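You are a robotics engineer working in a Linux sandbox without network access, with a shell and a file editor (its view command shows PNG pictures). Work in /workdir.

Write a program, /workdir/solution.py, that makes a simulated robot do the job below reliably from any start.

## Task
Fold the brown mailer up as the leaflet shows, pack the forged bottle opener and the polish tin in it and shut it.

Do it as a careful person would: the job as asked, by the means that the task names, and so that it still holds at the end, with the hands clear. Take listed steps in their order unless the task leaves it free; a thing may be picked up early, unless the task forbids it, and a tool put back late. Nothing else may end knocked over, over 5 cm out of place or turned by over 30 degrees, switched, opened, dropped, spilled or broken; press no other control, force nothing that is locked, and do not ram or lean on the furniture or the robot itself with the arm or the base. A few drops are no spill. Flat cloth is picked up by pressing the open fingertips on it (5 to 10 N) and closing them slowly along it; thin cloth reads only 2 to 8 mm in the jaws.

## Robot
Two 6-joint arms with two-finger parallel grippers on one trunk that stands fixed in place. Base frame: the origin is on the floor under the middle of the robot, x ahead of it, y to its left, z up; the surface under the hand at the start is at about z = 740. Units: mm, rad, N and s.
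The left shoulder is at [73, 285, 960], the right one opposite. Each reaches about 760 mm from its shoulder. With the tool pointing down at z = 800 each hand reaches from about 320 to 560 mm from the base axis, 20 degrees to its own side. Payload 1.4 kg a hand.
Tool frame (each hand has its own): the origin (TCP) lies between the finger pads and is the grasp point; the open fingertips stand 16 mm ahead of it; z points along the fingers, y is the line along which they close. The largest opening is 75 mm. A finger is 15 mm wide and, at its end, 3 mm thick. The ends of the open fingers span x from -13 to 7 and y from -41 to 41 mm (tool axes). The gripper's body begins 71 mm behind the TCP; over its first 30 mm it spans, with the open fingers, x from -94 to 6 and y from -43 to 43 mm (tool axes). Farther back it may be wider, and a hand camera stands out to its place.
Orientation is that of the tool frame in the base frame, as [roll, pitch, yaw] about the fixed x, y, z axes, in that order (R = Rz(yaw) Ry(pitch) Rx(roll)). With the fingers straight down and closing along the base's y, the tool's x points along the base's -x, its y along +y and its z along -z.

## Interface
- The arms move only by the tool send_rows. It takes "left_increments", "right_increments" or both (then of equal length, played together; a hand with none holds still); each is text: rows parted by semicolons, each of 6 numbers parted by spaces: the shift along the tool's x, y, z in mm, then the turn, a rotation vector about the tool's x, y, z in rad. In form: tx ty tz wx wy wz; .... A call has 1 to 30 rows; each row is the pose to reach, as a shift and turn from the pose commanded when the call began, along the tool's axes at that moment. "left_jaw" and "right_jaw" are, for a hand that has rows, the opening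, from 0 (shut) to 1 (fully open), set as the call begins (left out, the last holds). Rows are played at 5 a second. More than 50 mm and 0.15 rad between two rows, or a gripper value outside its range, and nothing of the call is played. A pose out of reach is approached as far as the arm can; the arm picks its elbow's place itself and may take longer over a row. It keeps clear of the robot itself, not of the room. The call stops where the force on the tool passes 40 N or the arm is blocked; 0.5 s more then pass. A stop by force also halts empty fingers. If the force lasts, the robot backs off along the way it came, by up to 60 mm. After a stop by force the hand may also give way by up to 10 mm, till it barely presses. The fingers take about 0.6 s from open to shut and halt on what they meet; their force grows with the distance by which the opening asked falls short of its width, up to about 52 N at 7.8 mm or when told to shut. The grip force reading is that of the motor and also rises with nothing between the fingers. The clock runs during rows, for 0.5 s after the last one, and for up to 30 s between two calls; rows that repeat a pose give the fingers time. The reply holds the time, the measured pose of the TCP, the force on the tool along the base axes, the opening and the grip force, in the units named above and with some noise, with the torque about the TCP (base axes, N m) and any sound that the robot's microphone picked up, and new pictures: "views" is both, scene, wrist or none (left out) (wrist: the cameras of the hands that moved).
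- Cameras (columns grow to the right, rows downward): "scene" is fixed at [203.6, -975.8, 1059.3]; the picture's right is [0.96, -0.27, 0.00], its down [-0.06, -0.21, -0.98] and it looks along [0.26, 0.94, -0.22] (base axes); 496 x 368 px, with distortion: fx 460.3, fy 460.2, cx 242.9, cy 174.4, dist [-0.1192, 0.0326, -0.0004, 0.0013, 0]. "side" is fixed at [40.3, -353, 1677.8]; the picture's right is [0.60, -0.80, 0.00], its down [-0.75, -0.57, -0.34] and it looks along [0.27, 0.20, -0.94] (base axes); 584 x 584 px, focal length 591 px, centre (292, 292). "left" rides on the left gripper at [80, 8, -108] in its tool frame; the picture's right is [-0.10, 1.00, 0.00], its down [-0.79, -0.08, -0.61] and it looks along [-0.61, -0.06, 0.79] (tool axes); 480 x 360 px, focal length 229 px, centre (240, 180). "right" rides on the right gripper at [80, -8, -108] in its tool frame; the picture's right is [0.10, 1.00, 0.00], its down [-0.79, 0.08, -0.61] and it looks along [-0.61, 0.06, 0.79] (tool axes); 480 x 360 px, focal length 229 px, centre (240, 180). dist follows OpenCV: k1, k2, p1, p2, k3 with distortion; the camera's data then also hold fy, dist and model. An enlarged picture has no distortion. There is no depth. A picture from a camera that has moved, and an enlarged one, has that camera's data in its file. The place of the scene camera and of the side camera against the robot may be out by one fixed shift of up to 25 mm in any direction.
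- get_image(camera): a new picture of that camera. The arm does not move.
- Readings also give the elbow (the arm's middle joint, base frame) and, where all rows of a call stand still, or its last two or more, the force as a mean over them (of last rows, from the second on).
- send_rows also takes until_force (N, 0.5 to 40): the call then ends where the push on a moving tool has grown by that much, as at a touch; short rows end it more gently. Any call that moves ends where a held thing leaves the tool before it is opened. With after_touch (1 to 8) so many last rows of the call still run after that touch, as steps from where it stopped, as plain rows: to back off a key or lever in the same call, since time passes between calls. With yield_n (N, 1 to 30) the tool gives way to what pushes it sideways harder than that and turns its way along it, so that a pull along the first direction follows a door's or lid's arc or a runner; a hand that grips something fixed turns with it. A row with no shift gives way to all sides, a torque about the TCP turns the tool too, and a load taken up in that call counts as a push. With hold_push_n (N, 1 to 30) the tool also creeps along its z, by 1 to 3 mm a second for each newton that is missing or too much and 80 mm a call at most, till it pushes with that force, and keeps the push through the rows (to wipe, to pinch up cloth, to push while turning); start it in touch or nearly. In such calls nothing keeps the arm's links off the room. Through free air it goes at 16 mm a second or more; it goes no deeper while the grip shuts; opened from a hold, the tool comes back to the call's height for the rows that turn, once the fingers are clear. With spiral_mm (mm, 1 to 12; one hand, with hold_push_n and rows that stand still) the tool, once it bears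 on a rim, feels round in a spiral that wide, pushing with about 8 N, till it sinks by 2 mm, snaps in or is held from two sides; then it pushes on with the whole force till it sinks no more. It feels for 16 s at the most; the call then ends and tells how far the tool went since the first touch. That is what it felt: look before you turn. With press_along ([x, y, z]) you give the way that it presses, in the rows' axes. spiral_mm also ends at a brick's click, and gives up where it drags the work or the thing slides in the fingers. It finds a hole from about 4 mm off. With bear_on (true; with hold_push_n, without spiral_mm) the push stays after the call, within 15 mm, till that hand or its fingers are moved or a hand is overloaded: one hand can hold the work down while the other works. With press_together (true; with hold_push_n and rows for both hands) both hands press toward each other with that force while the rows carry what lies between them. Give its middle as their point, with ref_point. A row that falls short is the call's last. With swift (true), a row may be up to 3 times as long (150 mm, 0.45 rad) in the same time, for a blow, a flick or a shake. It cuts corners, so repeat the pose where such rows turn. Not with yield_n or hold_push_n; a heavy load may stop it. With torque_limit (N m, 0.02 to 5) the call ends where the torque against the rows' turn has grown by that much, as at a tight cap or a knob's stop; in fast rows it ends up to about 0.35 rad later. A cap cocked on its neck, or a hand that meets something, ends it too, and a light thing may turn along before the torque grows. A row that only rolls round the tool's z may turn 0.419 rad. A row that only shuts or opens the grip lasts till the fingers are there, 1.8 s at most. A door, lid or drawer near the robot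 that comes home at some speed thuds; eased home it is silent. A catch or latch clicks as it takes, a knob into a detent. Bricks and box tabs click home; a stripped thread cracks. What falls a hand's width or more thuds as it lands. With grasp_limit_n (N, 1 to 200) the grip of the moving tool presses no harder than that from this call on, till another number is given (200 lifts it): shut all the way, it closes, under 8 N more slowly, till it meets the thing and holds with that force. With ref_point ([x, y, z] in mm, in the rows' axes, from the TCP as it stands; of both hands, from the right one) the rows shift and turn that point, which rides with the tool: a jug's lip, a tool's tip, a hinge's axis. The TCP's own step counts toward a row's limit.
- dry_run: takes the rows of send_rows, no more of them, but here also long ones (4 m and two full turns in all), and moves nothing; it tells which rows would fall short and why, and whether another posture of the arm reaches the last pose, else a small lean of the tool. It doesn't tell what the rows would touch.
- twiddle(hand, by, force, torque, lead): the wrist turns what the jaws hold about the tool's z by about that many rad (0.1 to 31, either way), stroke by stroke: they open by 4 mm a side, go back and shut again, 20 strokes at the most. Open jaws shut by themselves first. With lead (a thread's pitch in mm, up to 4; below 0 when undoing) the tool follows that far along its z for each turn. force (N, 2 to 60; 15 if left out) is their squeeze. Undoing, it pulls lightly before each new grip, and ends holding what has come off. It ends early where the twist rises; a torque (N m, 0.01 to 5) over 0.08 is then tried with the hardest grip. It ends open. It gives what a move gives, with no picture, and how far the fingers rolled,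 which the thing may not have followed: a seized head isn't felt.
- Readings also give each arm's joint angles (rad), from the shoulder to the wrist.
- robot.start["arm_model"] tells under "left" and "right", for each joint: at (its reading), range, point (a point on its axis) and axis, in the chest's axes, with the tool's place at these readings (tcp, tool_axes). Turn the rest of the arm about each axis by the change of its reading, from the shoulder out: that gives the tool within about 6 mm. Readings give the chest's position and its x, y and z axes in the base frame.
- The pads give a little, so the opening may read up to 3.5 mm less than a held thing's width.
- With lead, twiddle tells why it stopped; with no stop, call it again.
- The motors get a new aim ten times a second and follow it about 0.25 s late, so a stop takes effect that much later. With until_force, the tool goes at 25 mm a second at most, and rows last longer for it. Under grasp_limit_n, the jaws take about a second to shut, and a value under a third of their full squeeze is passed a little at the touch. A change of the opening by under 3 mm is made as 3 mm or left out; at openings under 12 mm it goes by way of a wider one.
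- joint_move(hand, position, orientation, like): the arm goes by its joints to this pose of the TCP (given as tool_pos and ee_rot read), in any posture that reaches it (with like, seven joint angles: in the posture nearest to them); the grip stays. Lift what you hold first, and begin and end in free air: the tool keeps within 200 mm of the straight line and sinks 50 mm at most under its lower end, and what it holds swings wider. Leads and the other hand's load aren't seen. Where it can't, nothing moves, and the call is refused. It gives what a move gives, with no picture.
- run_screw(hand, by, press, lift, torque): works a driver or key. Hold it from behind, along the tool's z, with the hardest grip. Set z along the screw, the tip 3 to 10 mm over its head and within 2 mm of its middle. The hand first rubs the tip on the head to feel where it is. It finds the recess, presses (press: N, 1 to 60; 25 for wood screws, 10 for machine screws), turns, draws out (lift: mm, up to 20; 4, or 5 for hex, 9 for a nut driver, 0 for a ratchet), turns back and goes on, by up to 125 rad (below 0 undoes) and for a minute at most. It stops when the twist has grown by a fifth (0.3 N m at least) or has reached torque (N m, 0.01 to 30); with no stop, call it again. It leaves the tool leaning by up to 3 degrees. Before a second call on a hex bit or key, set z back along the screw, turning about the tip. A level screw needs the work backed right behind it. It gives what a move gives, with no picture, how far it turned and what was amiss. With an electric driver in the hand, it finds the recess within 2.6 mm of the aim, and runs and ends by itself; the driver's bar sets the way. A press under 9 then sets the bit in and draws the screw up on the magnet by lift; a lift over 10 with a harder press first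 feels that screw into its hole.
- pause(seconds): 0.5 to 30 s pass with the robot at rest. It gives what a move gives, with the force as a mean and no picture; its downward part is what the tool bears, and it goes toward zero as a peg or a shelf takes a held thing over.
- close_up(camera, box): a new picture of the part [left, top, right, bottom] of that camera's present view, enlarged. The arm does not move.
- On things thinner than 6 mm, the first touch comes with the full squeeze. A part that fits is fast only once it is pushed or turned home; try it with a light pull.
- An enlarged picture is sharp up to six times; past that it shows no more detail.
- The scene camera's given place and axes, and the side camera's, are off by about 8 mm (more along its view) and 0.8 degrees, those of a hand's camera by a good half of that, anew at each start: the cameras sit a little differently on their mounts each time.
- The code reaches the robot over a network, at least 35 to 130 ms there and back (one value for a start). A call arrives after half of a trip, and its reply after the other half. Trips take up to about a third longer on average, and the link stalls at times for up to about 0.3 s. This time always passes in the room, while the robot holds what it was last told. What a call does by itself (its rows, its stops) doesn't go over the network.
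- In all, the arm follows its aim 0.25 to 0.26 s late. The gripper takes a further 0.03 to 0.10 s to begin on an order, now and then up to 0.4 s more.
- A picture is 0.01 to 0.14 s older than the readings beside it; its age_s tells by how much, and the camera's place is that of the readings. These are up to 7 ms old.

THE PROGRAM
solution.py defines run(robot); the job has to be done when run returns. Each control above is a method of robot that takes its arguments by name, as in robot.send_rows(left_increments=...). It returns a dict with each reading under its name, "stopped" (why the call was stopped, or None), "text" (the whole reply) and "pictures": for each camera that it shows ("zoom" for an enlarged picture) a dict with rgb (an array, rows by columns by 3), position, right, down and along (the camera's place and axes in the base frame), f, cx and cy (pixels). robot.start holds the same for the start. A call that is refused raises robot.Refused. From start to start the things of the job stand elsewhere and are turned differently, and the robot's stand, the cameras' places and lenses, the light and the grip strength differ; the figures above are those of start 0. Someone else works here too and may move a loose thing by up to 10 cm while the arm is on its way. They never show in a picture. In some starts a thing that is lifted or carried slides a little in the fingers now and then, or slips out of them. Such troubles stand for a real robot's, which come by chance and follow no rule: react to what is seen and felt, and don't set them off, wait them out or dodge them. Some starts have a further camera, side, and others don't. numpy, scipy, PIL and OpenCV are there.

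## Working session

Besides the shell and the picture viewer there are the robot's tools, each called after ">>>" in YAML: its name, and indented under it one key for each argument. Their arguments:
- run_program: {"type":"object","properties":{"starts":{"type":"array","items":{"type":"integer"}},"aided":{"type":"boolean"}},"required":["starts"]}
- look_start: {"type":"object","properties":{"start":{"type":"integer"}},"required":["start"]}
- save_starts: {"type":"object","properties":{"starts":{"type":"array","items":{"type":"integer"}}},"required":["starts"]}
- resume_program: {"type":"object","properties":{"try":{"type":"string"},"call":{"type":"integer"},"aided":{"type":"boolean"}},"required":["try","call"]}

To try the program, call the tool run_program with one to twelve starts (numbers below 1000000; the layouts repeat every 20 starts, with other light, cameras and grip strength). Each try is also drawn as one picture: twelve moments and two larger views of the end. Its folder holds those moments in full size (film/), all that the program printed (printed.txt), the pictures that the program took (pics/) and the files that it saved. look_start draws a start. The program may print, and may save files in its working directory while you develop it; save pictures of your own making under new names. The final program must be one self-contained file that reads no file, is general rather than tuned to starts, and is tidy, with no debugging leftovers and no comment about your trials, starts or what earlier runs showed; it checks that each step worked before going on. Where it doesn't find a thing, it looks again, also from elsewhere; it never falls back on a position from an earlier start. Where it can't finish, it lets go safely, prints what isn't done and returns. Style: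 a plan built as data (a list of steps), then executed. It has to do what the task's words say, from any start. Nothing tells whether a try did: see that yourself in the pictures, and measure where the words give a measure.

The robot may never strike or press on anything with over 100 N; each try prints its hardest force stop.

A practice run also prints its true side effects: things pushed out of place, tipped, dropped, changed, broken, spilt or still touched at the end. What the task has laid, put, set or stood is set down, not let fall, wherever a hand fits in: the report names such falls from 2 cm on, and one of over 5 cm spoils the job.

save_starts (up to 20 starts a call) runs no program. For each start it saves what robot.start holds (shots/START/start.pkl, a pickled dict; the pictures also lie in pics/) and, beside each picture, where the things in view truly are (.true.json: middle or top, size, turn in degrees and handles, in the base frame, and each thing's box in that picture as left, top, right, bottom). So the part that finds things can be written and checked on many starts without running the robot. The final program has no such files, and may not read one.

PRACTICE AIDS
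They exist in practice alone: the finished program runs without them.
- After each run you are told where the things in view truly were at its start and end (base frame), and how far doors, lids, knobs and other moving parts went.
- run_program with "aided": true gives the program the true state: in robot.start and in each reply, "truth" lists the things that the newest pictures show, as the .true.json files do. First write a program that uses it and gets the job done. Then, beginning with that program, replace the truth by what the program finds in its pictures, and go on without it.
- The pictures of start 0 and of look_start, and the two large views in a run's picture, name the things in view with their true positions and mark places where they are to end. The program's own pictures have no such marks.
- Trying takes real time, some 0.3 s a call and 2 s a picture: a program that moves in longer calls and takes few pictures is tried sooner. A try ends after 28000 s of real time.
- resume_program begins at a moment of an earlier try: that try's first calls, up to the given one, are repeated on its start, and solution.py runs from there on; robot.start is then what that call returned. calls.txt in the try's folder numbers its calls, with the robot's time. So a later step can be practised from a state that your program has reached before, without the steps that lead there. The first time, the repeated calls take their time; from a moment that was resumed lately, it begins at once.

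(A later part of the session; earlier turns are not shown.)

```bash
cd /workdir && ls && wc -l src/*.py dev/devtools.py && cat src/a_geo.py src/b_blank.py
```

```text
dev
mk.sh
pics
runs
sheet.py
shots
solution.py
src
start0
w
  160 src/a_geo.py
  101 src/b_blank.py
  142 src/c_vision.py
  194 src/d_rig.py
  137 dev/devtools.py
  734 total
import re

import cv2
import numpy as np
from scipy.optimize import least_squares
from scipy.spatial.transform import Rotation

TABLE_Z = 740.0
TIP = 16.0
HANDS = ('left', 'right')
SIDE = {'left': 1, 'right': -1}
OTHER = {'left': 'right', 'right': 'left'}


class Failed(Exception):
    """A step that could not be done."""


# ---------------------------------------------------------------- poses

def rod(axis, angle):
    """Rotation matrix about a unit axis."""
    x, y, z = axis
    k = np.array([[0, -z, y], [z, 0, -x], [-y, x, 0]], float)
    return np.eye(3) + np.sin(angle) * k + (1 - np.cos(angle)) * k @ k


def rotv(v):
    angle = np.linalg.norm(v)
    return rod(np.asarray(v) / angle, angle) if angle > 1e-12 else np.eye(3)


def logr(R):
    v = np.array([R[2, 1] - R[1, 2], R[0, 2] - R[2, 0], R[1, 0] - R[0, 1]]) / 2
    s, c = np.linalg.norm(v), (np.trace(R) - 1) / 2
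    if c < -0.99:
        return Rotation.from_matrix(R).as_rotvec()
    return v * (np.arctan2(s, c) / s) if s > 1e-12 else v


def rx(deg):
    return rod((1, 0, 0), np.radians(deg))


def ry(deg):
    return rod((0, 1, 0), np.radians(deg))


def rz(deg):
    return rod((0, 0, 1), np.radians(deg))


def pose(R=np.eye(3), p=(0, 0, 0)):
    T = np.eye(4)
    T[:3, :3], T[:3, 3] = R, p
    return T


def shift(x=0.0, y=0.0, z=0.0):
    return pose(p=(x, y, z))


def inv(T):
    return pose(T[:3, :3].T, -T[:3, :3].T @ T[:3, 3])


def apply(T, points):
    return np.asarray(points, float) @ T[:3, :3].T + T[:3, 3]


def nudge(x):
    """Small motion: three shifts in mm, three turns in mm at a lever of 200 mm."""
    return pose(rotv(np.asarray(x[3:]) / 200), x[:3])


def twist(T):
    """Inverse of nudge."""
    return np.r_[T[:3, 3], 200 * logr(T[:3, :3])]


def between(A, B, s):
    return pose(A[:3, :3] @ rotv(s * logr(A[:3, :3].T @ B[:3, :3])), A[:3, 3] * (1 - s) + B[:3, 3] * s)


def on_table(x, y, yaw):
    return pose(rz(yaw), (x, y, TABLE_Z))


def place_of(T):
    """Inverse of on_table."""
    return np.array([T[0, 3], T[1, 3], np.degrees(np.arctan2(T[1, 0], T[0, 0]))])


def wrap(deg, period=360):
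    return (deg + period / 2) % period - period / 2


DOWN = np.diag([-1.0, 1.0, -1.0])


# ---------------------------------------------------------------- arm kinematics

JOINT_POINTS = np.array([[60, 0, 0], [80, 0, 0], [80, 0, 264], [325, 0, 324], [399, 0, 324], [399, 0, 324]], float)
JOINT_ZERO = np.array([0, 0, np.pi / 2, 0, np.pi / 2, 0])
JOINT_LOW = np.array([-2.583, -1.536, 0.035, -1.536, 0.035, -2.059])
JOINT_HIGH = np.array([3.019, 2.059, 3.054, 1.536, 3.107, 2.059])
JOINT_AXES = {h: np.array([[0, 0, -s], [0, 1, 0], [0, 1, 0], [0, 1, 0], [0, 0, s], [-s, 0, 0]], float)
              for h, s in SIDE.items()}
TOOL_ZERO = pose(ry(90), (565.3, 0, 280))
LINK_MASSES = [(1, (80, 0, 132), 1.3), (2, (200, 0, 310), 1.0), (3, (375, 0, 340), 0.45),
               (4, (410, 0, 324), 0.4), (5, (470, 0, 310), 0.75)]


def chain(hand, q):
    """Link frames, joint axes and joint points of an arm."""
    R, p = np.eye(3), np.array([0, 300.0 * SIDE[hand], 960])
    frames, axes, points = [], [], []
    for axis, point, angle in zip(JOINT_AXES[hand], JOINT_POINTS, q - JOINT_ZERO):
        axes.append(R @ axis)
        points.append(R @ point + p)
        R = R @ rod(axis, angle)
        p = points[-1] - R @ point
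        frames.append(pose(R, p))
    return frames, np.array(axes), np.array(points)


def fk(hand, q):
    return chain(hand, q)[0][-1] @ TOOL_ZERO


def ik(hand, T, q=(0.3, 0.7, 1.3, 1.0, 1.57, 0.0), limited=True):
    """Joint angles near q for a tool pose, and how far they fall short of it."""
    q = np.array(q, float)
    for _ in range(40):
        frames, axes, points = chain(hand, q)
        M = frames[-1] @ TOOL_ZERO
        e = np.r_[T[:3, 3] - M[:3, 3], 200 * logr(T[:3, :3] @ M[:3, :3].T)]
        if np.abs(e).max() < 0.02:
            break
        J = np.vstack([np.cross(axes, M[:3, 3] - points).T, 200 * axes.T])
        step = np.linalg.solve(J.T @ J + 25 * np.eye(6), J.T @ e)
        q = q + step * min(1, 0.5 / np.abs(step).max())
        if limited:
            q = np.clip(q, JOINT_LOW, JOINT_HIGH)
    return q, np.linalg.norm(e)


def joint_room(q):
    return np.minimum(q - JOINT_LOW, JOINT_HIGH - q).min()


def gravity_torques(hand, q):
    frames, axes, points = chain(hand, q)
    torque = np.zeros(6)
    for j, centre, mass in LINK_MASSES:
        arm = apply(frames[j], centre) - points[:j + 1]
        torque[:j + 1] += 0.00981 * mass * (arm[:, 0] * axes[:j + 1, 1] - arm[:, 1] * axes[:j + 1, 0])
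    return torque


# ---------------------------------------------------------------- the mailer
# Its frame lies on the table under the middle of the floor panel: u to the right, v toward the lid, w up.

CARD = 3.0
FLOOR_U, FLOOR_V, WALL_H = 98.2, 56.4, 53.0
EAR_U, RIM_U, INNER_U, SIDE_END = 94.8, 151.2, 158.0, 208.5
LID_V, TUCK_V, TUCK_END, WING_U = 109.4, 219.0, 265.2, 87.0
SLOTS = [(u * 91.6, v * 29.5) for u in (-1, 1) for v in (-1, 1)]


def mirrored(half):
    return half + [(-u, v) for u, v in reversed(half)]


def build_panels():
    """name: (parent, point on the hinge, hinge axis, outline when flat)."""
    ear = [(EAR_U, 59.6), (143.7, 59.8), (147.3, 63.5), (147.3, 90.3), (122, 105), (EAR_U, 106.8)]
    wing = [(WING_U, 111.5), (94.3, 113.4), (99, 116), (107, 122.3), (116, 133.2), (124.7, 147.8),
            (130.6, 157.6), (130.6, 196), (WING_U, 212)]
    inner = [(INNER_U, -53), (SIDE_END, -50.4), (SIDE_END, -41), (211, -39), (211, -21), (SIDE_END, -19)]
    inner += [(u, -v) for u, v in reversed(inner)]
    front = [(0, -98.2), (4, -99), (7.5, -101), (10, -104.3), (11.5, -109), (EAR_U, -109), (EAR_U, -FLOOR_V)]
    tuck = [(82, TUCK_V), (82, 244), (80.3, 251.4), (76, 258.3), (68.7, 263.2), (60.4, TUCK_END)]
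    panels = {
        'floor': (None, (0, 0), (1, 0), mirrored([(FLOOR_U, -FLOOR_V), (FLOOR_U, FLOOR_V)])),
        'front': ('floor', (0, -FLOOR_V), (-1, 0), mirrored(front)[:-1]),
        'back': ('floor', (0, FLOOR_V), (1, 0), mirrored([(EAR_U, FLOOR_V), (EAR_U, LID_V)])),
        'lid': ('back', (0, LID_V), (1, 0), mirrored([(WING_U, LID_V), (WING_U, TUCK_V)])),
        'tuck': ('lid', (0, TUCK_V), (1, 0), mirrored(tuck))}
    for hand in HANDS:
        s = -SIDE[hand]
        for name, parent, u0, outline in (
                ('front ear', 'front', EAR_U, [(u, -v) for u, v in ear]),
                ('back ear', 'back', EAR_U, ear),
                ('wing', 'lid', WING_U, wing),
                ('outer', 'floor', FLOOR_U, [(FLOOR_U, -57.7), (RIM_U, -57.7), (RIM_U, 57.7), (FLOOR_U, 57.7)]),
                ('rim', hand + ' outer', RIM_U, [(RIM_U, -53.3), (INNER_U, -53), (INNER_U, 53), (RIM_U, 53.3)]),
                ('inner', hand + ' rim', INNER_U, inner)):
            panels[hand + ' ' + name] = (parent, (s * u0, 0), (0, -s), [(s * u, v) for u, v in outline])
    return panels


PANELS = build_panels()


def panel_frames(angles):
    """For each panel, the motion from its flat place to where these fold angles put it."""
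    frames = {}
    for name, (parent, point, axis, _) in PANELS.items():
        R, p = rod((*axis, 0), np.radians(angles.get(name, 0.0))), np.array([*point, CARD / 2])
        frames[name] = (frames[parent] if parent else np.eye(4)) @ pose(R, p - R @ p)
    return frames


def inside(outline, u, v):
    """Which of the points lie within the outline."""
    hit = np.zeros(np.shape(u), bool)
    for (u0, v0), (u1, v1) in zip(outline, outline[1:] + outline[:1]):
        if v0 != v1:
            hit ^= ((v0 > v) != (v1 > v)) & (u < u0 + (v - v0) * (u1 - u0) / (v1 - v0))
    return hit


def on_blank(u, v):
    return np.any([inside(panel[3], u, v) for panel in PANELS.values()], axis=0)


def edge_samples(outline, step):
    """Points along an outline, with their outward normals."""
    corners = np.array(outline, float)
    ends = np.roll(corners, -1, axis=0)
    turn = np.sign(np.sum(corners[:, 0] * ends[:, 1] - corners[:, 1] * ends[:, 0]))
    points, normals = [], []
    for a, b in zip(corners, ends):
        length = np.linalg.norm(b - a)
        if length > 4.5:
            t, n = (b - a) / length, max(1, int((length - 3) / step))
            points += [a + t * (1.5 + (i + 0.5) / n * (length - 3)) for i in range(n)]
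            normals += [turn * np.array([t[1], -t[0]])] * n
    return np.array(points), np.array(normals)


def slot_outline(u, v):
    return [(u - 2.4, v - 11.6), (u + 2.4, v - 11.6), (u + 2.4, v + 11.6), (u - 2.4, v + 11.6)]


def flat_edges():
    """Where the flat blank borders on the table."""
    points, normals = (np.vstack(a) for a in zip(*(edge_samples(p[3], 4) for p in PANELS.values())))
    free = ~on_blank(*(points + 2 * normals).T) & ~on_blank(*(points + 6 * normals).T)
    points, normals = [points[free]], [normals[free]]
    for slot in SLOTS:
        p, n = edge_samples(slot_outline(*slot), 4)
        points.append(p)
        normals.append(-n)
    return (np.pad(np.vstack(a), ((0, 0), (0, 1))) for a in (points, normals))


FLAT_POINTS, FLAT_NORMALS = flat_edges()
```

```bash
cd /workdir && cat src/c_vision.py src/d_rig.py
```

```text
# ---------------------------------------------------------------- pictures

def camera_pose(picture):
    return pose(np.array([picture['right'], picture['down'], picture['along']]).T, picture['position'])


def sample(image, xy):
    """Image values at these pixels; NaN outside."""
    flat = xy.reshape(-1, xy.shape[-2], 2).astype(np.float32)
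    values = cv2.remap(image, flat, None, cv2.INTER_LINEAR, borderMode=cv2.BORDER_CONSTANT, borderValue=np.nan)
    return values.reshape(xy.shape[:-1])


class View:
    """A hand camera's picture, with the arm's joint angles when it was taken."""

    def __init__(self, hand, q, width, picture):
        self.hand, self.q = hand, q
        self.f, self.centre = picture['f'], np.array([picture['cx'], picture['cy']]) - 0.5
        rgb = cv2.GaussianBlur(picture['rgb'].astype(np.float32), (0, 0), 0.8)
        total = rgb.sum(-1) + 30
        own = self.hand_mask(camera_mount(hand), width, total.shape)
        self.brown, self.green, self.light = (np.where(own, np.nan, a).astype(np.float32) for a in (
            (rgb[..., 0] - rgb[..., 2]) / total, (2 * rgb[..., 1] - rgb[..., 0] - rgb[..., 2]) / total, total / 3))

    def hand_mask(self, mount, width, shape):
        """The pixels that the gripper itself may cover."""
        mask = np.zeros(shape, np.uint8)
        for part in gripper_parts(width)[:5]:
            hull = cv2.convexHull(self.project(mount, part)[0].round().astype(np.int32))
            cv2.fillConvexPoly(mask, hull, 1)
        return cv2.dilate(mask, cv2.getStructuringElement(cv2.MORPH_ELLIPSE, (31, 31))) > 0

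    def project(self, camera, points):
        d = (points - camera[:3, 3]) @ camera[:3, :3]
        return self.f * d[..., :2] / np.maximum(d[..., 2:], 1) + self.centre, d[..., 2]

    def flatten(self, image, camera, points):
        """What the picture shows at these points of the room."""
        xy, depth = self.project(camera, points)
        return np.where(depth > 20, sample(image, np.clip(xy, -9, 9999)), np.nan)


def camera_mount(hand):
    s = SIDE[hand]
    axes = np.array([[-0.0974 * s, 0.9952, 0], [-0.787, -0.077 * s, -0.6122], [-0.6093, -0.0596 * s, 0.7907]])
    return pose(Rotation.from_matrix(axes.T).as_matrix(), (80, 8 * s, -108))


def gripper_parts(width):
    """Corner points of the gripper's convex parts in the tool frame: fingers, body, motor, camera."""
    def slab(x0, x1, y0, y1, z):
        return [(x, y, z) for x in (x0, x1) for y in (y0, y1)]
    w = width / 2
    parts = []
    for s in (1, -1):
        tip, waist = slab(-7, 6.5, s * w, s * (w + 2.5), 16), slab(-28, 7, s * w, s * (w + 7.5), -7)
        parts += [tip + waist, waist + slab(-62, 7, s * w, s * (w + 27), -42) + slab(-75, 7, s * w, s * (w + 27), -62)]
    parts.append(slab(-94, 7, -46, 46, -58) + slab(-94, 7, -46, 46, -80))
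    parts.append(slab(-92, -14, -31, 31, -80) + slab(-76, -14, -31, 31, -200))
    parts.append(slab(70, 102, -22, 22, -100) + slab(70, 102, -22, 22, -134))
    return [np.array(part, float) for part in parts]


def table_grid(step):
    x, y = np.meshgrid(np.arange(60, 820, step), np.arange(-600, 600, step), indexing='ij')
    return np.stack([x, y, np.full(x.shape, TABLE_Z)], -1)


def table_tint(brown):
    """Brownness of the bare table and of the card, from values that hold both."""
    values = brown[np.isfinite(brown)]
    table = np.percentile(values, 25)
    card = values[values > table + 0.06]
    return table, np.median(card) if len(card) > 50 else table + 0.1


def search_blank(view, camera):
    """Rough place of the flat blank by its shape, and how well that fits."""
    step = 6
    grid = table_grid(step)
    brown = view.flatten(view.brown, camera, grid)
    if np.isfinite(brown).sum() < 1000:
        return None, 0.0
    table, card = table_tint(brown)
    vote = np.nan_to_num(np.clip((brown - (table + card) / 2) / (card - table) * 4, -1, 1)).astype(np.float32)
    vote = cv2.copyMakeBorder(vote, 50, 50, 50, 50, cv2.BORDER_CONSTANT, value=0)
    x, y = np.meshgrid(*[np.arange(-50, 51) * step] * 2, indexing='ij')
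    shape = on_blank(x, y).astype(np.float32)
    shape = 1.8 * shape - 0.8 * cv2.dilate(shape, cv2.getStructuringElement(cv2.MORPH_ELLIPSE, (13, 13)))
    best = (0.0, None)
    for yaw in range(-180, 180, 4):
        turned = cv2.warpAffine(shape, cv2.getRotationMatrix2D((50, 50), yaw, 1), (101, 101))
        _, score, _, (col, row) = cv2.minMaxLoc(cv2.matchTemplate(vote, turned, cv2.TM_CCORR))
        if score > best[0]:
            best = (score, on_table(*grid[row, col, :2], yaw))
    return best[1], best[0] / np.abs(shape).sum()


def find_edges(view, camera, points, normals, reach):
    """For outline points of card against the table, the nearest such edge in the picture."""
    xy, depth = view.project(camera, points)
    along = view.project(camera, points + np.cross((0, 0, 1), normals))[0] - xy
    across = along[:, ::-1] * (1, -1) / (np.linalg.norm(along, axis=1)[:, None] + 1e-9)
    across *= np.sign(((view.project(camera, points + normals)[0] - xy) * across).sum(1))[:, None]
    offsets = np.arange(-reach - 3, reach + 3.01, 0.5)
    lines = np.clip(xy[:, None] + offsets[None, :, None] * across[:, None], -9, 9999)
    brown = sample(view.brown, lines)
    drop = brown[:, :-6] - brown[:, 6:]
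    seen = (depth > 30) & np.isfinite(drop[:, len(offsets) // 2 - 3])
    drop, offsets, rows = np.nan_to_num(drop), offsets[3:-3], np.arange(len(xy))
    k = (drop * (1 - 0.3 * np.abs(offsets) / reach)).argmax(1)
    found = seen & (drop[rows, k] > 0.035) & (k > 2) & (k < len(offsets) - 3)
    k = np.clip(k, 3, len(offsets) - 4)
    weights = np.stack([np.maximum(drop[rows, k + j] - 0.6 * drop[rows, k], 0) for j in range(-3, 4)], 1)
    offset = offsets[k] + weights @ (np.arange(-3, 4) * 0.5) / (weights.sum(1) + 1e-9)
    return seen, found, xy + offset[:, None] * across, across


def fit_camera(view, camera, reach):
    """Pose of the camera in the flat blank's frame and the root of its information, or None."""
    x = np.zeros(6)
    for span, scale in ((30, 8), (30, 6), (20, 4), (10, 2), (6, 1), (4, 0.5), (3, 0.5)):
        if span > reach:
            continue
        now = camera @ nudge(x)
        points = FLAT_POINTS.copy()
        points[:, 2] = np.where(((now[:3, 3] - points) * FLAT_NORMALS).sum(1) > 0, 0.8, CARD)
        seen, found, xy, across = find_edges(view, now, points, FLAT_NORMALS, span)
        if found.sum() < 40:
            return None
        points, xy, across = points[found], xy[found], across[found]
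        fit = least_squares(lambda x: np.r_[((view.project(camera @ nudge(x), points)[0] - xy) * across).sum(1),
                                            x * scale / 30], x, loss='cauchy', f_scale=scale, max_nfev=15)
        x = fit.x
    good = (np.abs(fit.fun[:-6]) < 0.8).sum()
    if good < max(50, 0.7 * seen.sum()):
        return None
    spread = np.linalg.inv(fit.jac.T @ fit.jac) + 0.3 ** 2 * np.eye(6)
    return camera @ nudge(x), np.linalg.cholesky(np.linalg.inv(spread)).T


# ---------------------------------------------------------------- the robot

class Arm:
    """One arm: what it reads, what it was told, and how the true arm differs from its readings."""

    SAG = np.array([0, 0.03, 0.13, 0.4, 0.6, 0.6])
    STIFFNESS = np.array([240, 280, 240, 20, 15, 13.0])
    # Expected sizes: camera mount (6), joint offsets in degrees (6), further sag in degrees per N m (6), foot (6).
    SPREAD = np.array([5, 5, 5, 1.5, 1.5, 1.5, 1, 1, 1, 4, 2, 2, 0.01, 0.03, 0.05, 0.12, 0.3, 0.5, 12, 12, 8, 3, 3, 0.1])

    def __init__(self, hand):
        self.hand = hand
        self.errors = np.zeros(24)
        self.q = self.read = self.told = self.aim = self.width = self.force = None
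        self.load = np.zeros(3)

    def let_be(self):
        """After a stop, the command is what the arm reads."""
        self.told, self.aim, self.load = self.read, self.q, np.zeros(3)

    def update(self, reply):
        h = self.hand
        self.read = pose(Rotation.from_euler('xyz', reply[h + '_ee_rot']).as_matrix(), reply[h + '_tool_pos'])
        self.q = np.delete(reply[h + '_joint angles'], 2)
        self.width = reply[h + '_width']
        self.force = np.array(reply.get(h + '_mean force', reply[h + '_contact_force']))

    def bend(self, torques, errors):
        return np.radians(errors[6:12] + (self.SAG + errors[12:18]) * torques)

    def foot(self, errors):
        at = shift(60, 300 * SIDE[self.hand], 920)
        return at @ nudge(errors[18:]) @ inv(at)

    def tool(self, q=None, errors=None, torques=None):
        """True pose of the tool at these readings."""
        q = self.q if q is None else q
        errors = self.errors if errors is None else errors
        torques = gravity_torques(self.hand, q) if torques is None else torques
        return self.foot(errors) @ fk(self.hand, q + self.bend(torques, errors))

    def camera(self, q=None, errors=None, torques=None):
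        errors = self.errors if errors is None else errors
        return self.tool(q, errors, torques) @ camera_mount(self.hand) @ nudge(errors[:6])

    def joints_for(self, T, near=None):
        """The readings at which the tool truly is at T, or None."""
        near = self.q if near is None else near
        true, short = ik(self.hand, inv(self.foot(self.errors)) @ T, near, limited=False)
        q = true - self.bend(gravity_torques(self.hand, true), self.errors)
        return q if short < 0.3 and joint_room(q) > 0.015 else None

    def levers(self, q):
        """Joint torques in N m for each newton at the fingertips."""
        frames, axes, points = chain(self.hand, q)
        return np.cross(axes, apply(frames[-1] @ TOOL_ZERO, (0, 0, TIP)) - points) / 1000

    def straining(self, q, load):
        """The command under which the soft arm stays at q while its fingertips push with this force."""
        return q + (1 / self.STIFFNESS + np.radians(self.SAG)) * (self.levers(q) @ load)

    def strain(self):
        return self.STIFFNESS * (ik(self.hand, self.told, self.q)[0] - self.q)

    def push(self):
        """The force with which the fingertips push, from how far the joints trail their command."""
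        weights = np.array([0.2, 0.2, 0.2, 1, 1, 1])
        return np.linalg.lstsq(self.levers(self.q) * weights[:, None], self.strain() * weights, rcond=None)[0]

    def fingertip(self):
        torques = gravity_torques(self.hand, self.q) - self.levers(self.q) @ self.push()
        return apply(self.tool(torques=torques), (0, 0, TIP))


class Rig:
    """Moves the two arms by true poses and takes pictures."""

    def __init__(self, robot):
        self.robot = robot
        self.arms = {hand: Arm(hand) for hand in HANDS}
        self.take(robot.start)
        for arm in self.arms.values():
            arm.let_be()

    def take(self, reply):
        self.reply = reply
        for arm in self.arms.values():
            arm.update(reply)
        return reply

    def views(self):
        """The hand cameras' pictures of the last reply."""
        pictures = self.reply.get('pictures') or {}
        return [View(h, self.arms[h].q, self.arms[h].width, pictures[h]) for h in HANDS if h in pictures]

    def look(self, hand):
        self.take(self.robot.get_image(camera=hand))
        return self.views()[0]

    def line(self, hand, goals, step=25.0, turn=6.0):
        """Rows that take the tool on straight lines through these goals: true poses, or poses with a push."""
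        arm = self.arms[hand]
        q, load = arm.aim, arm.load
        rows, last = [], arm.tool(q)
        for goal in goals:
            T, push = goal if isinstance(goal, tuple) else (goal, np.zeros(3))
            move = inv(last) @ T
            n = max(1, int(0.99 + max(np.linalg.norm(move[:3, 3]) / step, np.linalg.norm(push - load) / 5,
                                      np.degrees(np.linalg.norm(logr(move[:3, :3]))) / turn)))
            for s in np.arange(1, n + 1) / n:
                q = arm.joints_for(between(last, T, s), q)
                if q is None:
                    raise Failed(f'the {hand} hand does not reach {T[:3, 3].round()}')
                rows.append((q, load + (push - load) * s))
            last, load = T, push
        return rows

    def swing(self, hand, goals):
        """Rows that take the arm through these postures."""
        rows, last = [], self.arms[hand].aim
        for q in goals:
            fine = [fk(hand, last + (q - last) * s) for s in np.linspace(0, 1, 9)]
            moves = [inv(a) @ b for a, b in zip(fine, fine[1:])]
            n = int(8 * max(max(np.linalg.norm(m[:3, 3]) / 36, np.linalg.norm(logr(m[:3, :3])) / 0.12) for m in moves)) + 1
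            rows += [(last + (q - last) * (i + 1) / n, np.zeros(3)) for i in range(n)]
            last = q
        return rows

    def play(self, rows, jaws=None, rest=1, look=False, **options):
        """Plays rows for one hand or both; tells whether they ran to their end."""
        n = max(map(len, rows.values())) + rest
        rows = {h: r + r[-1:] * (n - len(r)) for h, r in rows.items()}
        for first in range(0, n, 30):
            call = dict(options)
            for hand in rows:
                arm, part = self.arms[hand], rows[hand][first:first + 30]
                poses = [fk(hand, arm.straining(*row)) for row in part]
                call[hand + '_increments'] = '; '.join(
                    '%.3f %.3f %.3f %.5f %.5f %.5f' % (*T[:3, 3], *logr(T[:3, :3])) for T in inv(arm.told) @ poses)
                if jaws and hand in jaws and first == 0:
                    call[hand + '_jaw'] = min(1.0, jaws[hand] / 75)
                arm.told, (arm.aim, arm.load) = poses[-1], part[-1]
            if look and first + 30 >= n:
                call['views'] = 'wrist'
            reply = self.take(self.robot.send_rows(**call))
            if reply['stopped'] or 'out of reach' in reply['text']:
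                for hand in rows:
                    self.arms[hand].let_be()
                return False
        return True

    def move(self, hand, *goals, step=25.0, turn=6.0, jaw=None, **options):
        return self.play({hand: self.line(hand, goals, step, turn)}, None if jaw is None else {hand: jaw}, **options)


class Calibration:
    """Finds each arm's errors from its camera's views of the flat blank."""

    def __init__(self, arms):
        self.arms = arms
        self.places = []
        self.sightings = []

    def add(self, view, camera, weight):
        self.sightings.append((view.hand, view.q, gravity_torques(view.hand, view.q), len(self.places) - 1,
                               inv(camera), weight))

    def misfits(self, hand, errors, places):
        arm, blanks = self.arms[hand], [inv(on_table(*p)) for p in places]
        return [weight @ twist(seen @ blanks[k] @ arm.camera(q, errors, torques))
                for h, q, torques, k, seen, weight in self.sightings if h == hand]

    def solve(self):
        """Gauss-Newton steps on both arms' errors and the blank's places; views that fit badly count less."""
        for _ in range(4):
            x = np.r_[self.arms['left'].errors, self.arms['right'].errors, np.ravel(self.places)]
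            spread = np.r_[Arm.SPREAD, Arm.SPREAD, np.full(len(x) - 48, 1e3)]
            A, b = [np.diag(1 / spread)], [np.r_[-x[:48] / spread[:48], np.zeros(len(x) - 48)]]
            for i, hand in enumerate(HANDS):
                def misfit(y):
                    return np.ravel(self.misfits(hand, y[24 * i:24 * i + 24], y[48:].reshape(-1, 3)))
                r = misfit(x)
                J = np.zeros((len(r), len(x)))
                for k in [*range(24 * i, 24 * i + 24), *range(48, len(x))]:
                    J[:, k] = (misfit(x + 0.01 * np.eye(len(x))[k]) - r) / 0.01
                size = np.linalg.norm(r.reshape(-1, 6), axis=1)
                trust = np.repeat(1 / np.sqrt(1 + (size / max(6, 2 * np.median(np.r_[size, 0]))) ** 2), 6)
                A.append(J * trust[:, None])
                b.append(-r * trust)
            x += np.linalg.lstsq(np.vstack(A), np.concatenate(b), rcond=None)[0]
            self.arms['left'].errors, self.arms['right'].errors = x[:24], x[24:48]
            self.places = list(x[48:].reshape(-1, 3))
```

```bash
cd /workdir && cat dev/devtools.py dev/e5.py mk.sh
```

```text
import pickle, os, time
np.set_printoptions(suppress=True,precision=1,linewidth=170)
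class Spy:
    def __init__(s,robot): s._r=robot; s.start=robot.start; s.Refused=robot.Refused; s.log=[('start',{},robot.start,'')]; s.n=0; s.tag=''
    def __getattr__(s,name):
        f=getattr(s._r,name)
        def g(**k):
            s.n+=1
            r=f(**k); s.log.append((name,k,r,s.tag))
            if r.get('stopped') or 'out of reach' in r['text']: say('  !!',s.n,r.get('stopped'),[x for x in r['text'].split('\n') if 'reach' in x])
            for x in r['text'].split('\n'):
                if 'sound' in x or 'click' in x or 'thud' in x or 'heard' in x: say('  ~~',s.n,x)
            return r
        return g
    def save(s): pickle.dump(s.log,open('log.pkl','wb'))
def say(*a):
    with open('say.txt','a') as f: print(*a,file=f)
def truths(r): return {t['name'].replace('brown mailer ',''):t for t in r.get('truth') or []}
def truth_line(r):
    T=truths(r); m=T.get('brown mailer')
    return (str(m['centre'])+' yaw %g tilt %g | '%(m['yaw'],m['tilt']) if m else '')+', '.join('%s %.0f'%(k.replace('left ','L').replace('right ','R').replace(' wall',''),t['now']) for k,t in sorted(T.items()) if 'now' in t and abs(t['now'])>.9)
def zoom(spy,cams,cam,pt,size):
    p=cams[cam]; d=np.array(pt,float)-p['position']; z=d@p['along']
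    x=p['f']*(d@p['right'])/z+p['cx'];y=p['f']*(d@p['down'])/z+p['cy'];w=p['f']*size/z/2
    H,W=p['rgb'].shape[:2]
    return spy.close_up(camera=cam,box=[int(max(0,x-w)),int(max(0,y-w*H/W)),int(min(W,x+w)),int(min(H,y+w*H/W))])
def resume(spy,path):
    n,arms,places,sight,cams=pickle.load(open(path,'rb'))[:5]
    if 'left_joint angles' not in spy.start: spy.start=spy.pause(seconds=.5); n+=1
    rig=Rig(spy)
    for h,a in rig.arms.items(): a.errors=arms[h]['errors']; a.told=arms[h]['told']; a.aim=arms[h].get('aim',ik(h,a.told,a.q)[0]); a.load=arms[h].get('load',np.zeros(3))
    spy.n=n; cal=Calibration(rig.arms); cal.places=places; cal.sightings=sight
    return rig,cal,cams
def checkpoint(spy,rig,cal,cams,name):
    pickle.dump((spy.n,{h:vars(a) for h,a in rig.arms.items()},cal.places,cal.sightings,cams),open(name+'.pkl','wb')); say('checkpoint',name,spy.n)
def unit(v): return np.array(v,float)/np.linalg.norm(v)
def aim(z,x):
    z=unit(z); x=unit(np.array(x,float)-z*(z@np.array(x,float))); return np.array([x,np.cross(z,x),z]).T
def tip(B,R,p): return B@pose(R,np.array(p,float)-16*R[:,2]+(0,0,6.7*abs(R[2,0])+2.4*abs(R[2,1])))
def sind(a): return np.sin(np.radians(a))
def cosd(a): return np.cos(np.radians(a))
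def where(rig,B,h): return apply(inv(B),rig.arms[h].fingertip())
def goto(rig,poses,jaws=None,**k):
    for h,T in poses.items():
        if rig.arms[h].joints_for(T) is None: raise Failed('%s no reach %s %s'%(h,T[:3,3].round(),ik(h,T,rig.arms[h].q,False)[0].round(2).tolist()))
    return rig.play({h:rig.swing(h,[rig.arms[h].joints_for(T)]) for h,T in poses.items()},jaws=jaws,**k)
PIV={'front wall':(0,-56.4),'back wall':(0,56.4),'left outer wall':(-98.2,0),'right outer wall':(98.2,0)}
def truth_place(r):
    T=truths(r); m=T.get('brown mailer')
    if not m: return None
    P=[((0,0),m['centre'][:2])]+[(p,T[k]['pivot'][:2]) for k,p in PIV.items() if k in T]
    f=least_squares(lambda x:np.r_[np.ravel([apply(on_table(*x),(*p,0))[:2]-q for p,q in P]),x[2]-m['yaw']],[*m['centre'][:2],m['yaw']])
    return f.x
class X:
    """Experiment context: box frame from the truth."""
    def __init__(s,robot,path,origin=(350,-43,-95)):
        s.spy=Spy(robot); s.rig,s.cal,s.cams=resume(s.spy,path); st=pickle.load(open(path,'rb'))
        s.off=on_table(*s.cal.places[0])@inv(on_table(*origin)); s.B=st[5] if len(st)>5 else on_table(*s.cal.places[0]); s.a=st[6] if len(st)>6 else {}
    def snap(s,tag,pt=(0,0,40),size=420,cam='scene',hands=HANDS,follow=True):
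        s.spy.tag=tag; r=zoom(s.spy,s.cams,cam,apply(s.B,pt),size); p=truth_place(r)
        for k,t in truths(r).items():
            if 'now' in t: s.a[k]=t['now']
        say(tag,*['%s%s%s'%(h[0],where(s.rig,s.B,h).round(),(s.B[:3,:3].T@s.rig.arms[h].push()).round()) for h in hands],truth_line(r))
        if p is not None and follow and truths(r)['brown mailer']['tilt']<2: s.B=s.off@on_table(*p)
    def st(s,h,tag=''): say(tag,h,where(s.rig,s.B,h),'push',s.B[:3,:3].T@s.rig.arms[h].push(),'read',-s.B[:3,:3].T@s.rig.arms[h].force,s.rig.arms[h].width)
    def T(s,R,*p): return tip(s.B,R,p) if len(p)==3 else (tip(s.B,R,p[:3]),s.B[:3,:3]@np.array(p[3:],float))
    def go(s,h,R,*p,jaw=None): return goto(s.rig,{h:s.T(R,*p)},None if jaw is None else {h:jaw})
    def path(s,h,R,*ps,**k): return s.rig.move(h,*[s.T(R,*p) for p in ps],**k)
    def press(s,h,R,u,v,f=(0,0,-22),top=3): s.path(h,R,(u,v,top+6),(u,v,top),(u,v,top,0,0,-4),(u,v,top,*f),step=12,rest=2); s.st(h,'press')
    def keep(s,name):
        pickle.dump((s.spy.n,{h:vars(a) for h,a in s.rig.arms.items()},s.cal.places,s.cal.sightings,s.cams,s.B,s.a),open(name+'.pkl','wb')); say('checkpoint',name,s.spy.n)
def lean(du,dv,cam):
    """Tool whose wrist leans du degrees toward +u and dv toward +v; the camera stands at bearing cam (0 = +u, 90 = +v)."""
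    return aim((-np.tan(np.radians(du)),-np.tan(np.radians(dv)),-1),(cosd(cam),sind(cam),0))
def rest_of(a): return max(0,.57*(a-12))
def push_arc(a,rest,k,re=52.6,depth=12):
    """(outward, up, force outward, force up) of a fingertip that holds a flap at angle a."""
    M=k*np.radians(max(0,a-max(rest,rest_of(a))))*1000
    if a<=90: o,w,r=re*cosd(a)+1.5*sind(a)+3.5,max(1,1.5+re*sind(a)-1.5*cosd(a)-depth),re
    else: r=re-depth; o,w=r*cosd(a)+4*sind(a),1.5+r*sind(a)-1.5*cosd(a)
    T=M/r; R=T*.7*abs(cosd(a))*(1 if a<90 else 0)
    return o,w,-T*sind(a)-R*cosd(a),T*cosd(a)-R*sind(a)
def e2(a): return np.array([-cosd(a),sind(a)])
def n2(a): return np.array([-sind(a),-cosd(a)])
def moment(a,k): return k*np.radians(min(a,.43*a+7))*1000
def wall_tip(a,depth=18,face=96,k=.4,rest=0):
    """(inward, up, force inward, force up) for a wall hinged at (0,1.5)."""
    edge=np.array([0,1.5])+52.6*e2(a)+1.5*n2(a); p=edge-depth*e2(max(a,face))-(2.5*max(0,sind(a)),0)
    M=min(moment(a,k),k*np.radians(max(0,a-rest))*1000); r=52.6 if a<face else 52.6-depth
    return p[0],max(p[1],1),M/r*(sind(a) if a>90 else 1/max(sind(a),.6)),min(0,M/r*cosd(a))
def roll_tip(o,e,depth,face=96):
    """(inward, up) for the side flap with outer angle o and elbow angle e."""
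    edge=np.array([0,1.5])+53*e2(o)+6.8*e2(o+e/2)+50.5*e2(o+e)+1.5*n2(o+e)
    p=edge-depth*e2(max(o+e,face))
    return p[0],p[1]
def hook(B,R,p,width=0,d=(1,0,0)):
    """Pose with the trailing finger's inner corner (or, shut, the leading outer corner) over p and the lowest corner at p's height."""
    s=-np.sign(R[:,1]@d); c=np.array([0,s*width/2 if width else -s*2.4,16]); t=np.array(p[:3],float)-R@c
    low=min((R@(a,b*(width/2+2.4),16)+t)[2] for a in (-7,6.5) for b in (-1,1)); t[2]+=p[2]-low
    return (B@pose(R,t),B[:3,:3]@np.array(p[3:] if len(p)>3 else (0,0,0),float))
def wrist(x,h,tag,box=(170,150,310,255)):
    x.spy.tag=tag; r=x.spy.close_up(camera=h,box=list(box)); T=truths(r)
    for k,t in T.items():
        if 'now' in t: x.a[k]=t['now']
    return r
def corner(x,h,d=(1,0,0)):
    a=x.rig.arms[h]; T=inv(x.B)@a.tool(torques=gravity_torques(h,a.q)-a.levers(a.q)@a.push())
    c=[apply(T,(i,j*a.width/2,16)) for i in (-7,6.5) for j in (-1,1)]; return min(c,key=lambda p:p[2]+.3*p@d),x.B[:3,:3].T@a.push()
def lift(x,h,edge,d,RH,hp,radius=57,cam=270,under=9,P=13,top=44,N=20,side=0):
    """edge: (u,v) of the free edge; d: unit push direction."""
    rig=x.rig; o=OTHER[h]; d=np.array([*d,0.]); e=np.array([*edge,0.]); W=30; n=np.cross((0,0,1),d)
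    for k in range(4):
        R=lean(*(-under*d+side*n)[:2],cam)
        def H(s,w,f=0,fw=0): return hook(x.B,R,(*(e+s*d+(0,0,w)),*(f*d+(0,0,fw))),W,d)
        def both(goals,f,**kw): return rig.play({h:rig.line(h,goals,kw.pop('step')),o:rig.line(o,[x.T(RH,*hp,3,*(-f*d+(0,0,-N)))])},**kw)
        rig.move(h,H(-6,30),jaw=W,rest=0); rig.move(h,H(-5,5),H(-5,0,0,-2),step=12,rest=2)
        ok=both([H(.5,0,3,-1),H(.5,0,4,-5),H(.5,-1,P,-5)],.4*P,step=3,rest=2); c=corner(x,h,d)
        ok=ok and both([H(.5,2,P),H(1,7,P)]+[H(radius*(1-cosd(a)),radius*sind(a),P) for a in (16,26)],.4*P,step=6)
        c2=corner(x,h,d); say('lift',k,*c,*c2)
        if ok and c2[1]@d>P/2: break
        rig.move(h,H(-10,35),rest=0); x.snap('retry',hands=[]); x.press(o,RH,*hp,(0,0,-N))
    both([H(radius*(1-cosd(35)),radius*sind(35),P),H(radius*.4,radius*.6,P*.7),H(radius*.65,radius*.62,4)],0,step=6)
    return H
def slant(tilt,az,cam):
    """Tool whose wrist leans tilt degrees toward bearing az, camera toward bearing cam."""
    return aim((-sind(tilt)*cosd(az),-sind(tilt)*sind(az),-cosd(tilt)),(cosd(cam),sind(cam),0))
def ear(x,wall,S,top=158,hold=8):
    rig=x.rig; a=x.a.get(wall+' wall',85); f0=x.a.get('left %s ear'%wall,0); sv=-1 if wall=='front' else 1
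    def E(f,off=6,r=44,up=0):
        F=panel_frames({wall:a,'left %s ear'%wall:f})['left %s ear'%wall]; p=apply(F,(-94.8-r,sv*(56.4+12),1.5-off))+(0,0,up)
        az=np.interp(f,(0,100),(215,175)) if wall=='front' else np.interp(f,(40,150),(180,240))
        return x.T(slant(np.interp(f,(0,70),(15,45)),az,az+90),*p)
    goto(rig,{'left':E(f0-12,12,up=60)},{'left':0}); rig.move('left',E(f0-12,12),step=20)
    rig.move('left',*[E(f) for f in np.linspace(f0,70,7)],step=15); S('ear 70')
    rig.move('left',*[E(f) for f in np.linspace(85,top,6)],step=15,rest=2); S('ear top'); x.spy.pause(seconds=hold)
    rig.move('left',*[E(f) for f in np.linspace(140,50,6)],step=20); S('ear back')
    rig.move('left',E(50,20,up=60),step=20)
def calibrate(rig):
    cal=Calibration(rig.arms)
    def go(poses):
        rig.play({h:rig.swing(h,[rig.arms[h].joints_for(T)]) for h,T in poses.items()},rest=2,look=True)
        return rig.views()
    def mirror(x,y,z,yaw,pitch,roll,y0=0):
        return {h:pose(rz(-s*yaw)@ry(-pitch)@rx(-s*roll)@DOWN,(x,y0+s*y,z)) for h,s in SIDE.items()}
    views=go(mirror(300,170,1020,25,5,0))+go(mirror(380,230,980,80,0,0))
    found=[]
    for v in views:
        C=rig.arms[v.hand].camera(v.q); B,score=search_blank(v,C)
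        f=fit_camera(v,inv(B)@C,30) if B is not None else None
        say(v.hand,place_of(B),round(score,2),f is not None)
        if f: found.append((score,v,B,f))
    found.sort(key=lambda a:-a[0])
    cal.places.append(place_of(found[0][2]))
    for score,v,B,f in found:
        if abs(wrap(place_of(B)[2]-cal.places[0][2]))<20: cal.add(v,*f)
    cal.solve()
    mid=apply(on_table(*cal.places[0]),(0,40,0)); x0=np.clip(mid[0],300,450); y0=mid[1]*.7
    for x,y,z,yaw,pitch,roll in [(0,150,130,60,0,0),(40,130,110,110,10,-10),(0,140,100,20,-5,30),(-40,150,110,-30,10,20),(20,130,120,70,30,-25),(20,140,120,0,25,0),(-20,130,90,90,-20,20),(0,130,90,45,0,0)]:
        P=mirror(x0+x,y,740+z,yaw,pitch,roll,y0); P={h:T for h,T in P.items() if rig.arms[h].joints_for(T) is not None}
        if not P: continue
        for v in go(P):
            B=on_table(*cal.places[0]); C=inv(B)@rig.arms[v.hand].camera(v.q)
            f=fit_camera(v,C,20)
            if f: cal.add(v,*f)
            say(v.hand,twist(inv(C)@f[0]) if f else None)
        cal.solve()
    say(cal.places,'\n',rig.arms['left'].errors,'\n',rig.arms['right'].errors)
    return cal
def run(robot):
    spy=Spy(robot)
    try:
        rig=Rig(spy); cal=calibrate(rig)
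        pickle.dump((spy.n,{h:vars(a) for h,a in rig.arms.items()},cal.places,cal.sightings,robot.start['pictures']),open('state.pkl','wb'))
    finally: spy.save()
#!/bin/bash
cd /workdir; cat src/[a-d]_*.py dev/devtools.py "$@" > solution.py; python3 -c "import ast;ast.parse(open('solution.py').read())"
```

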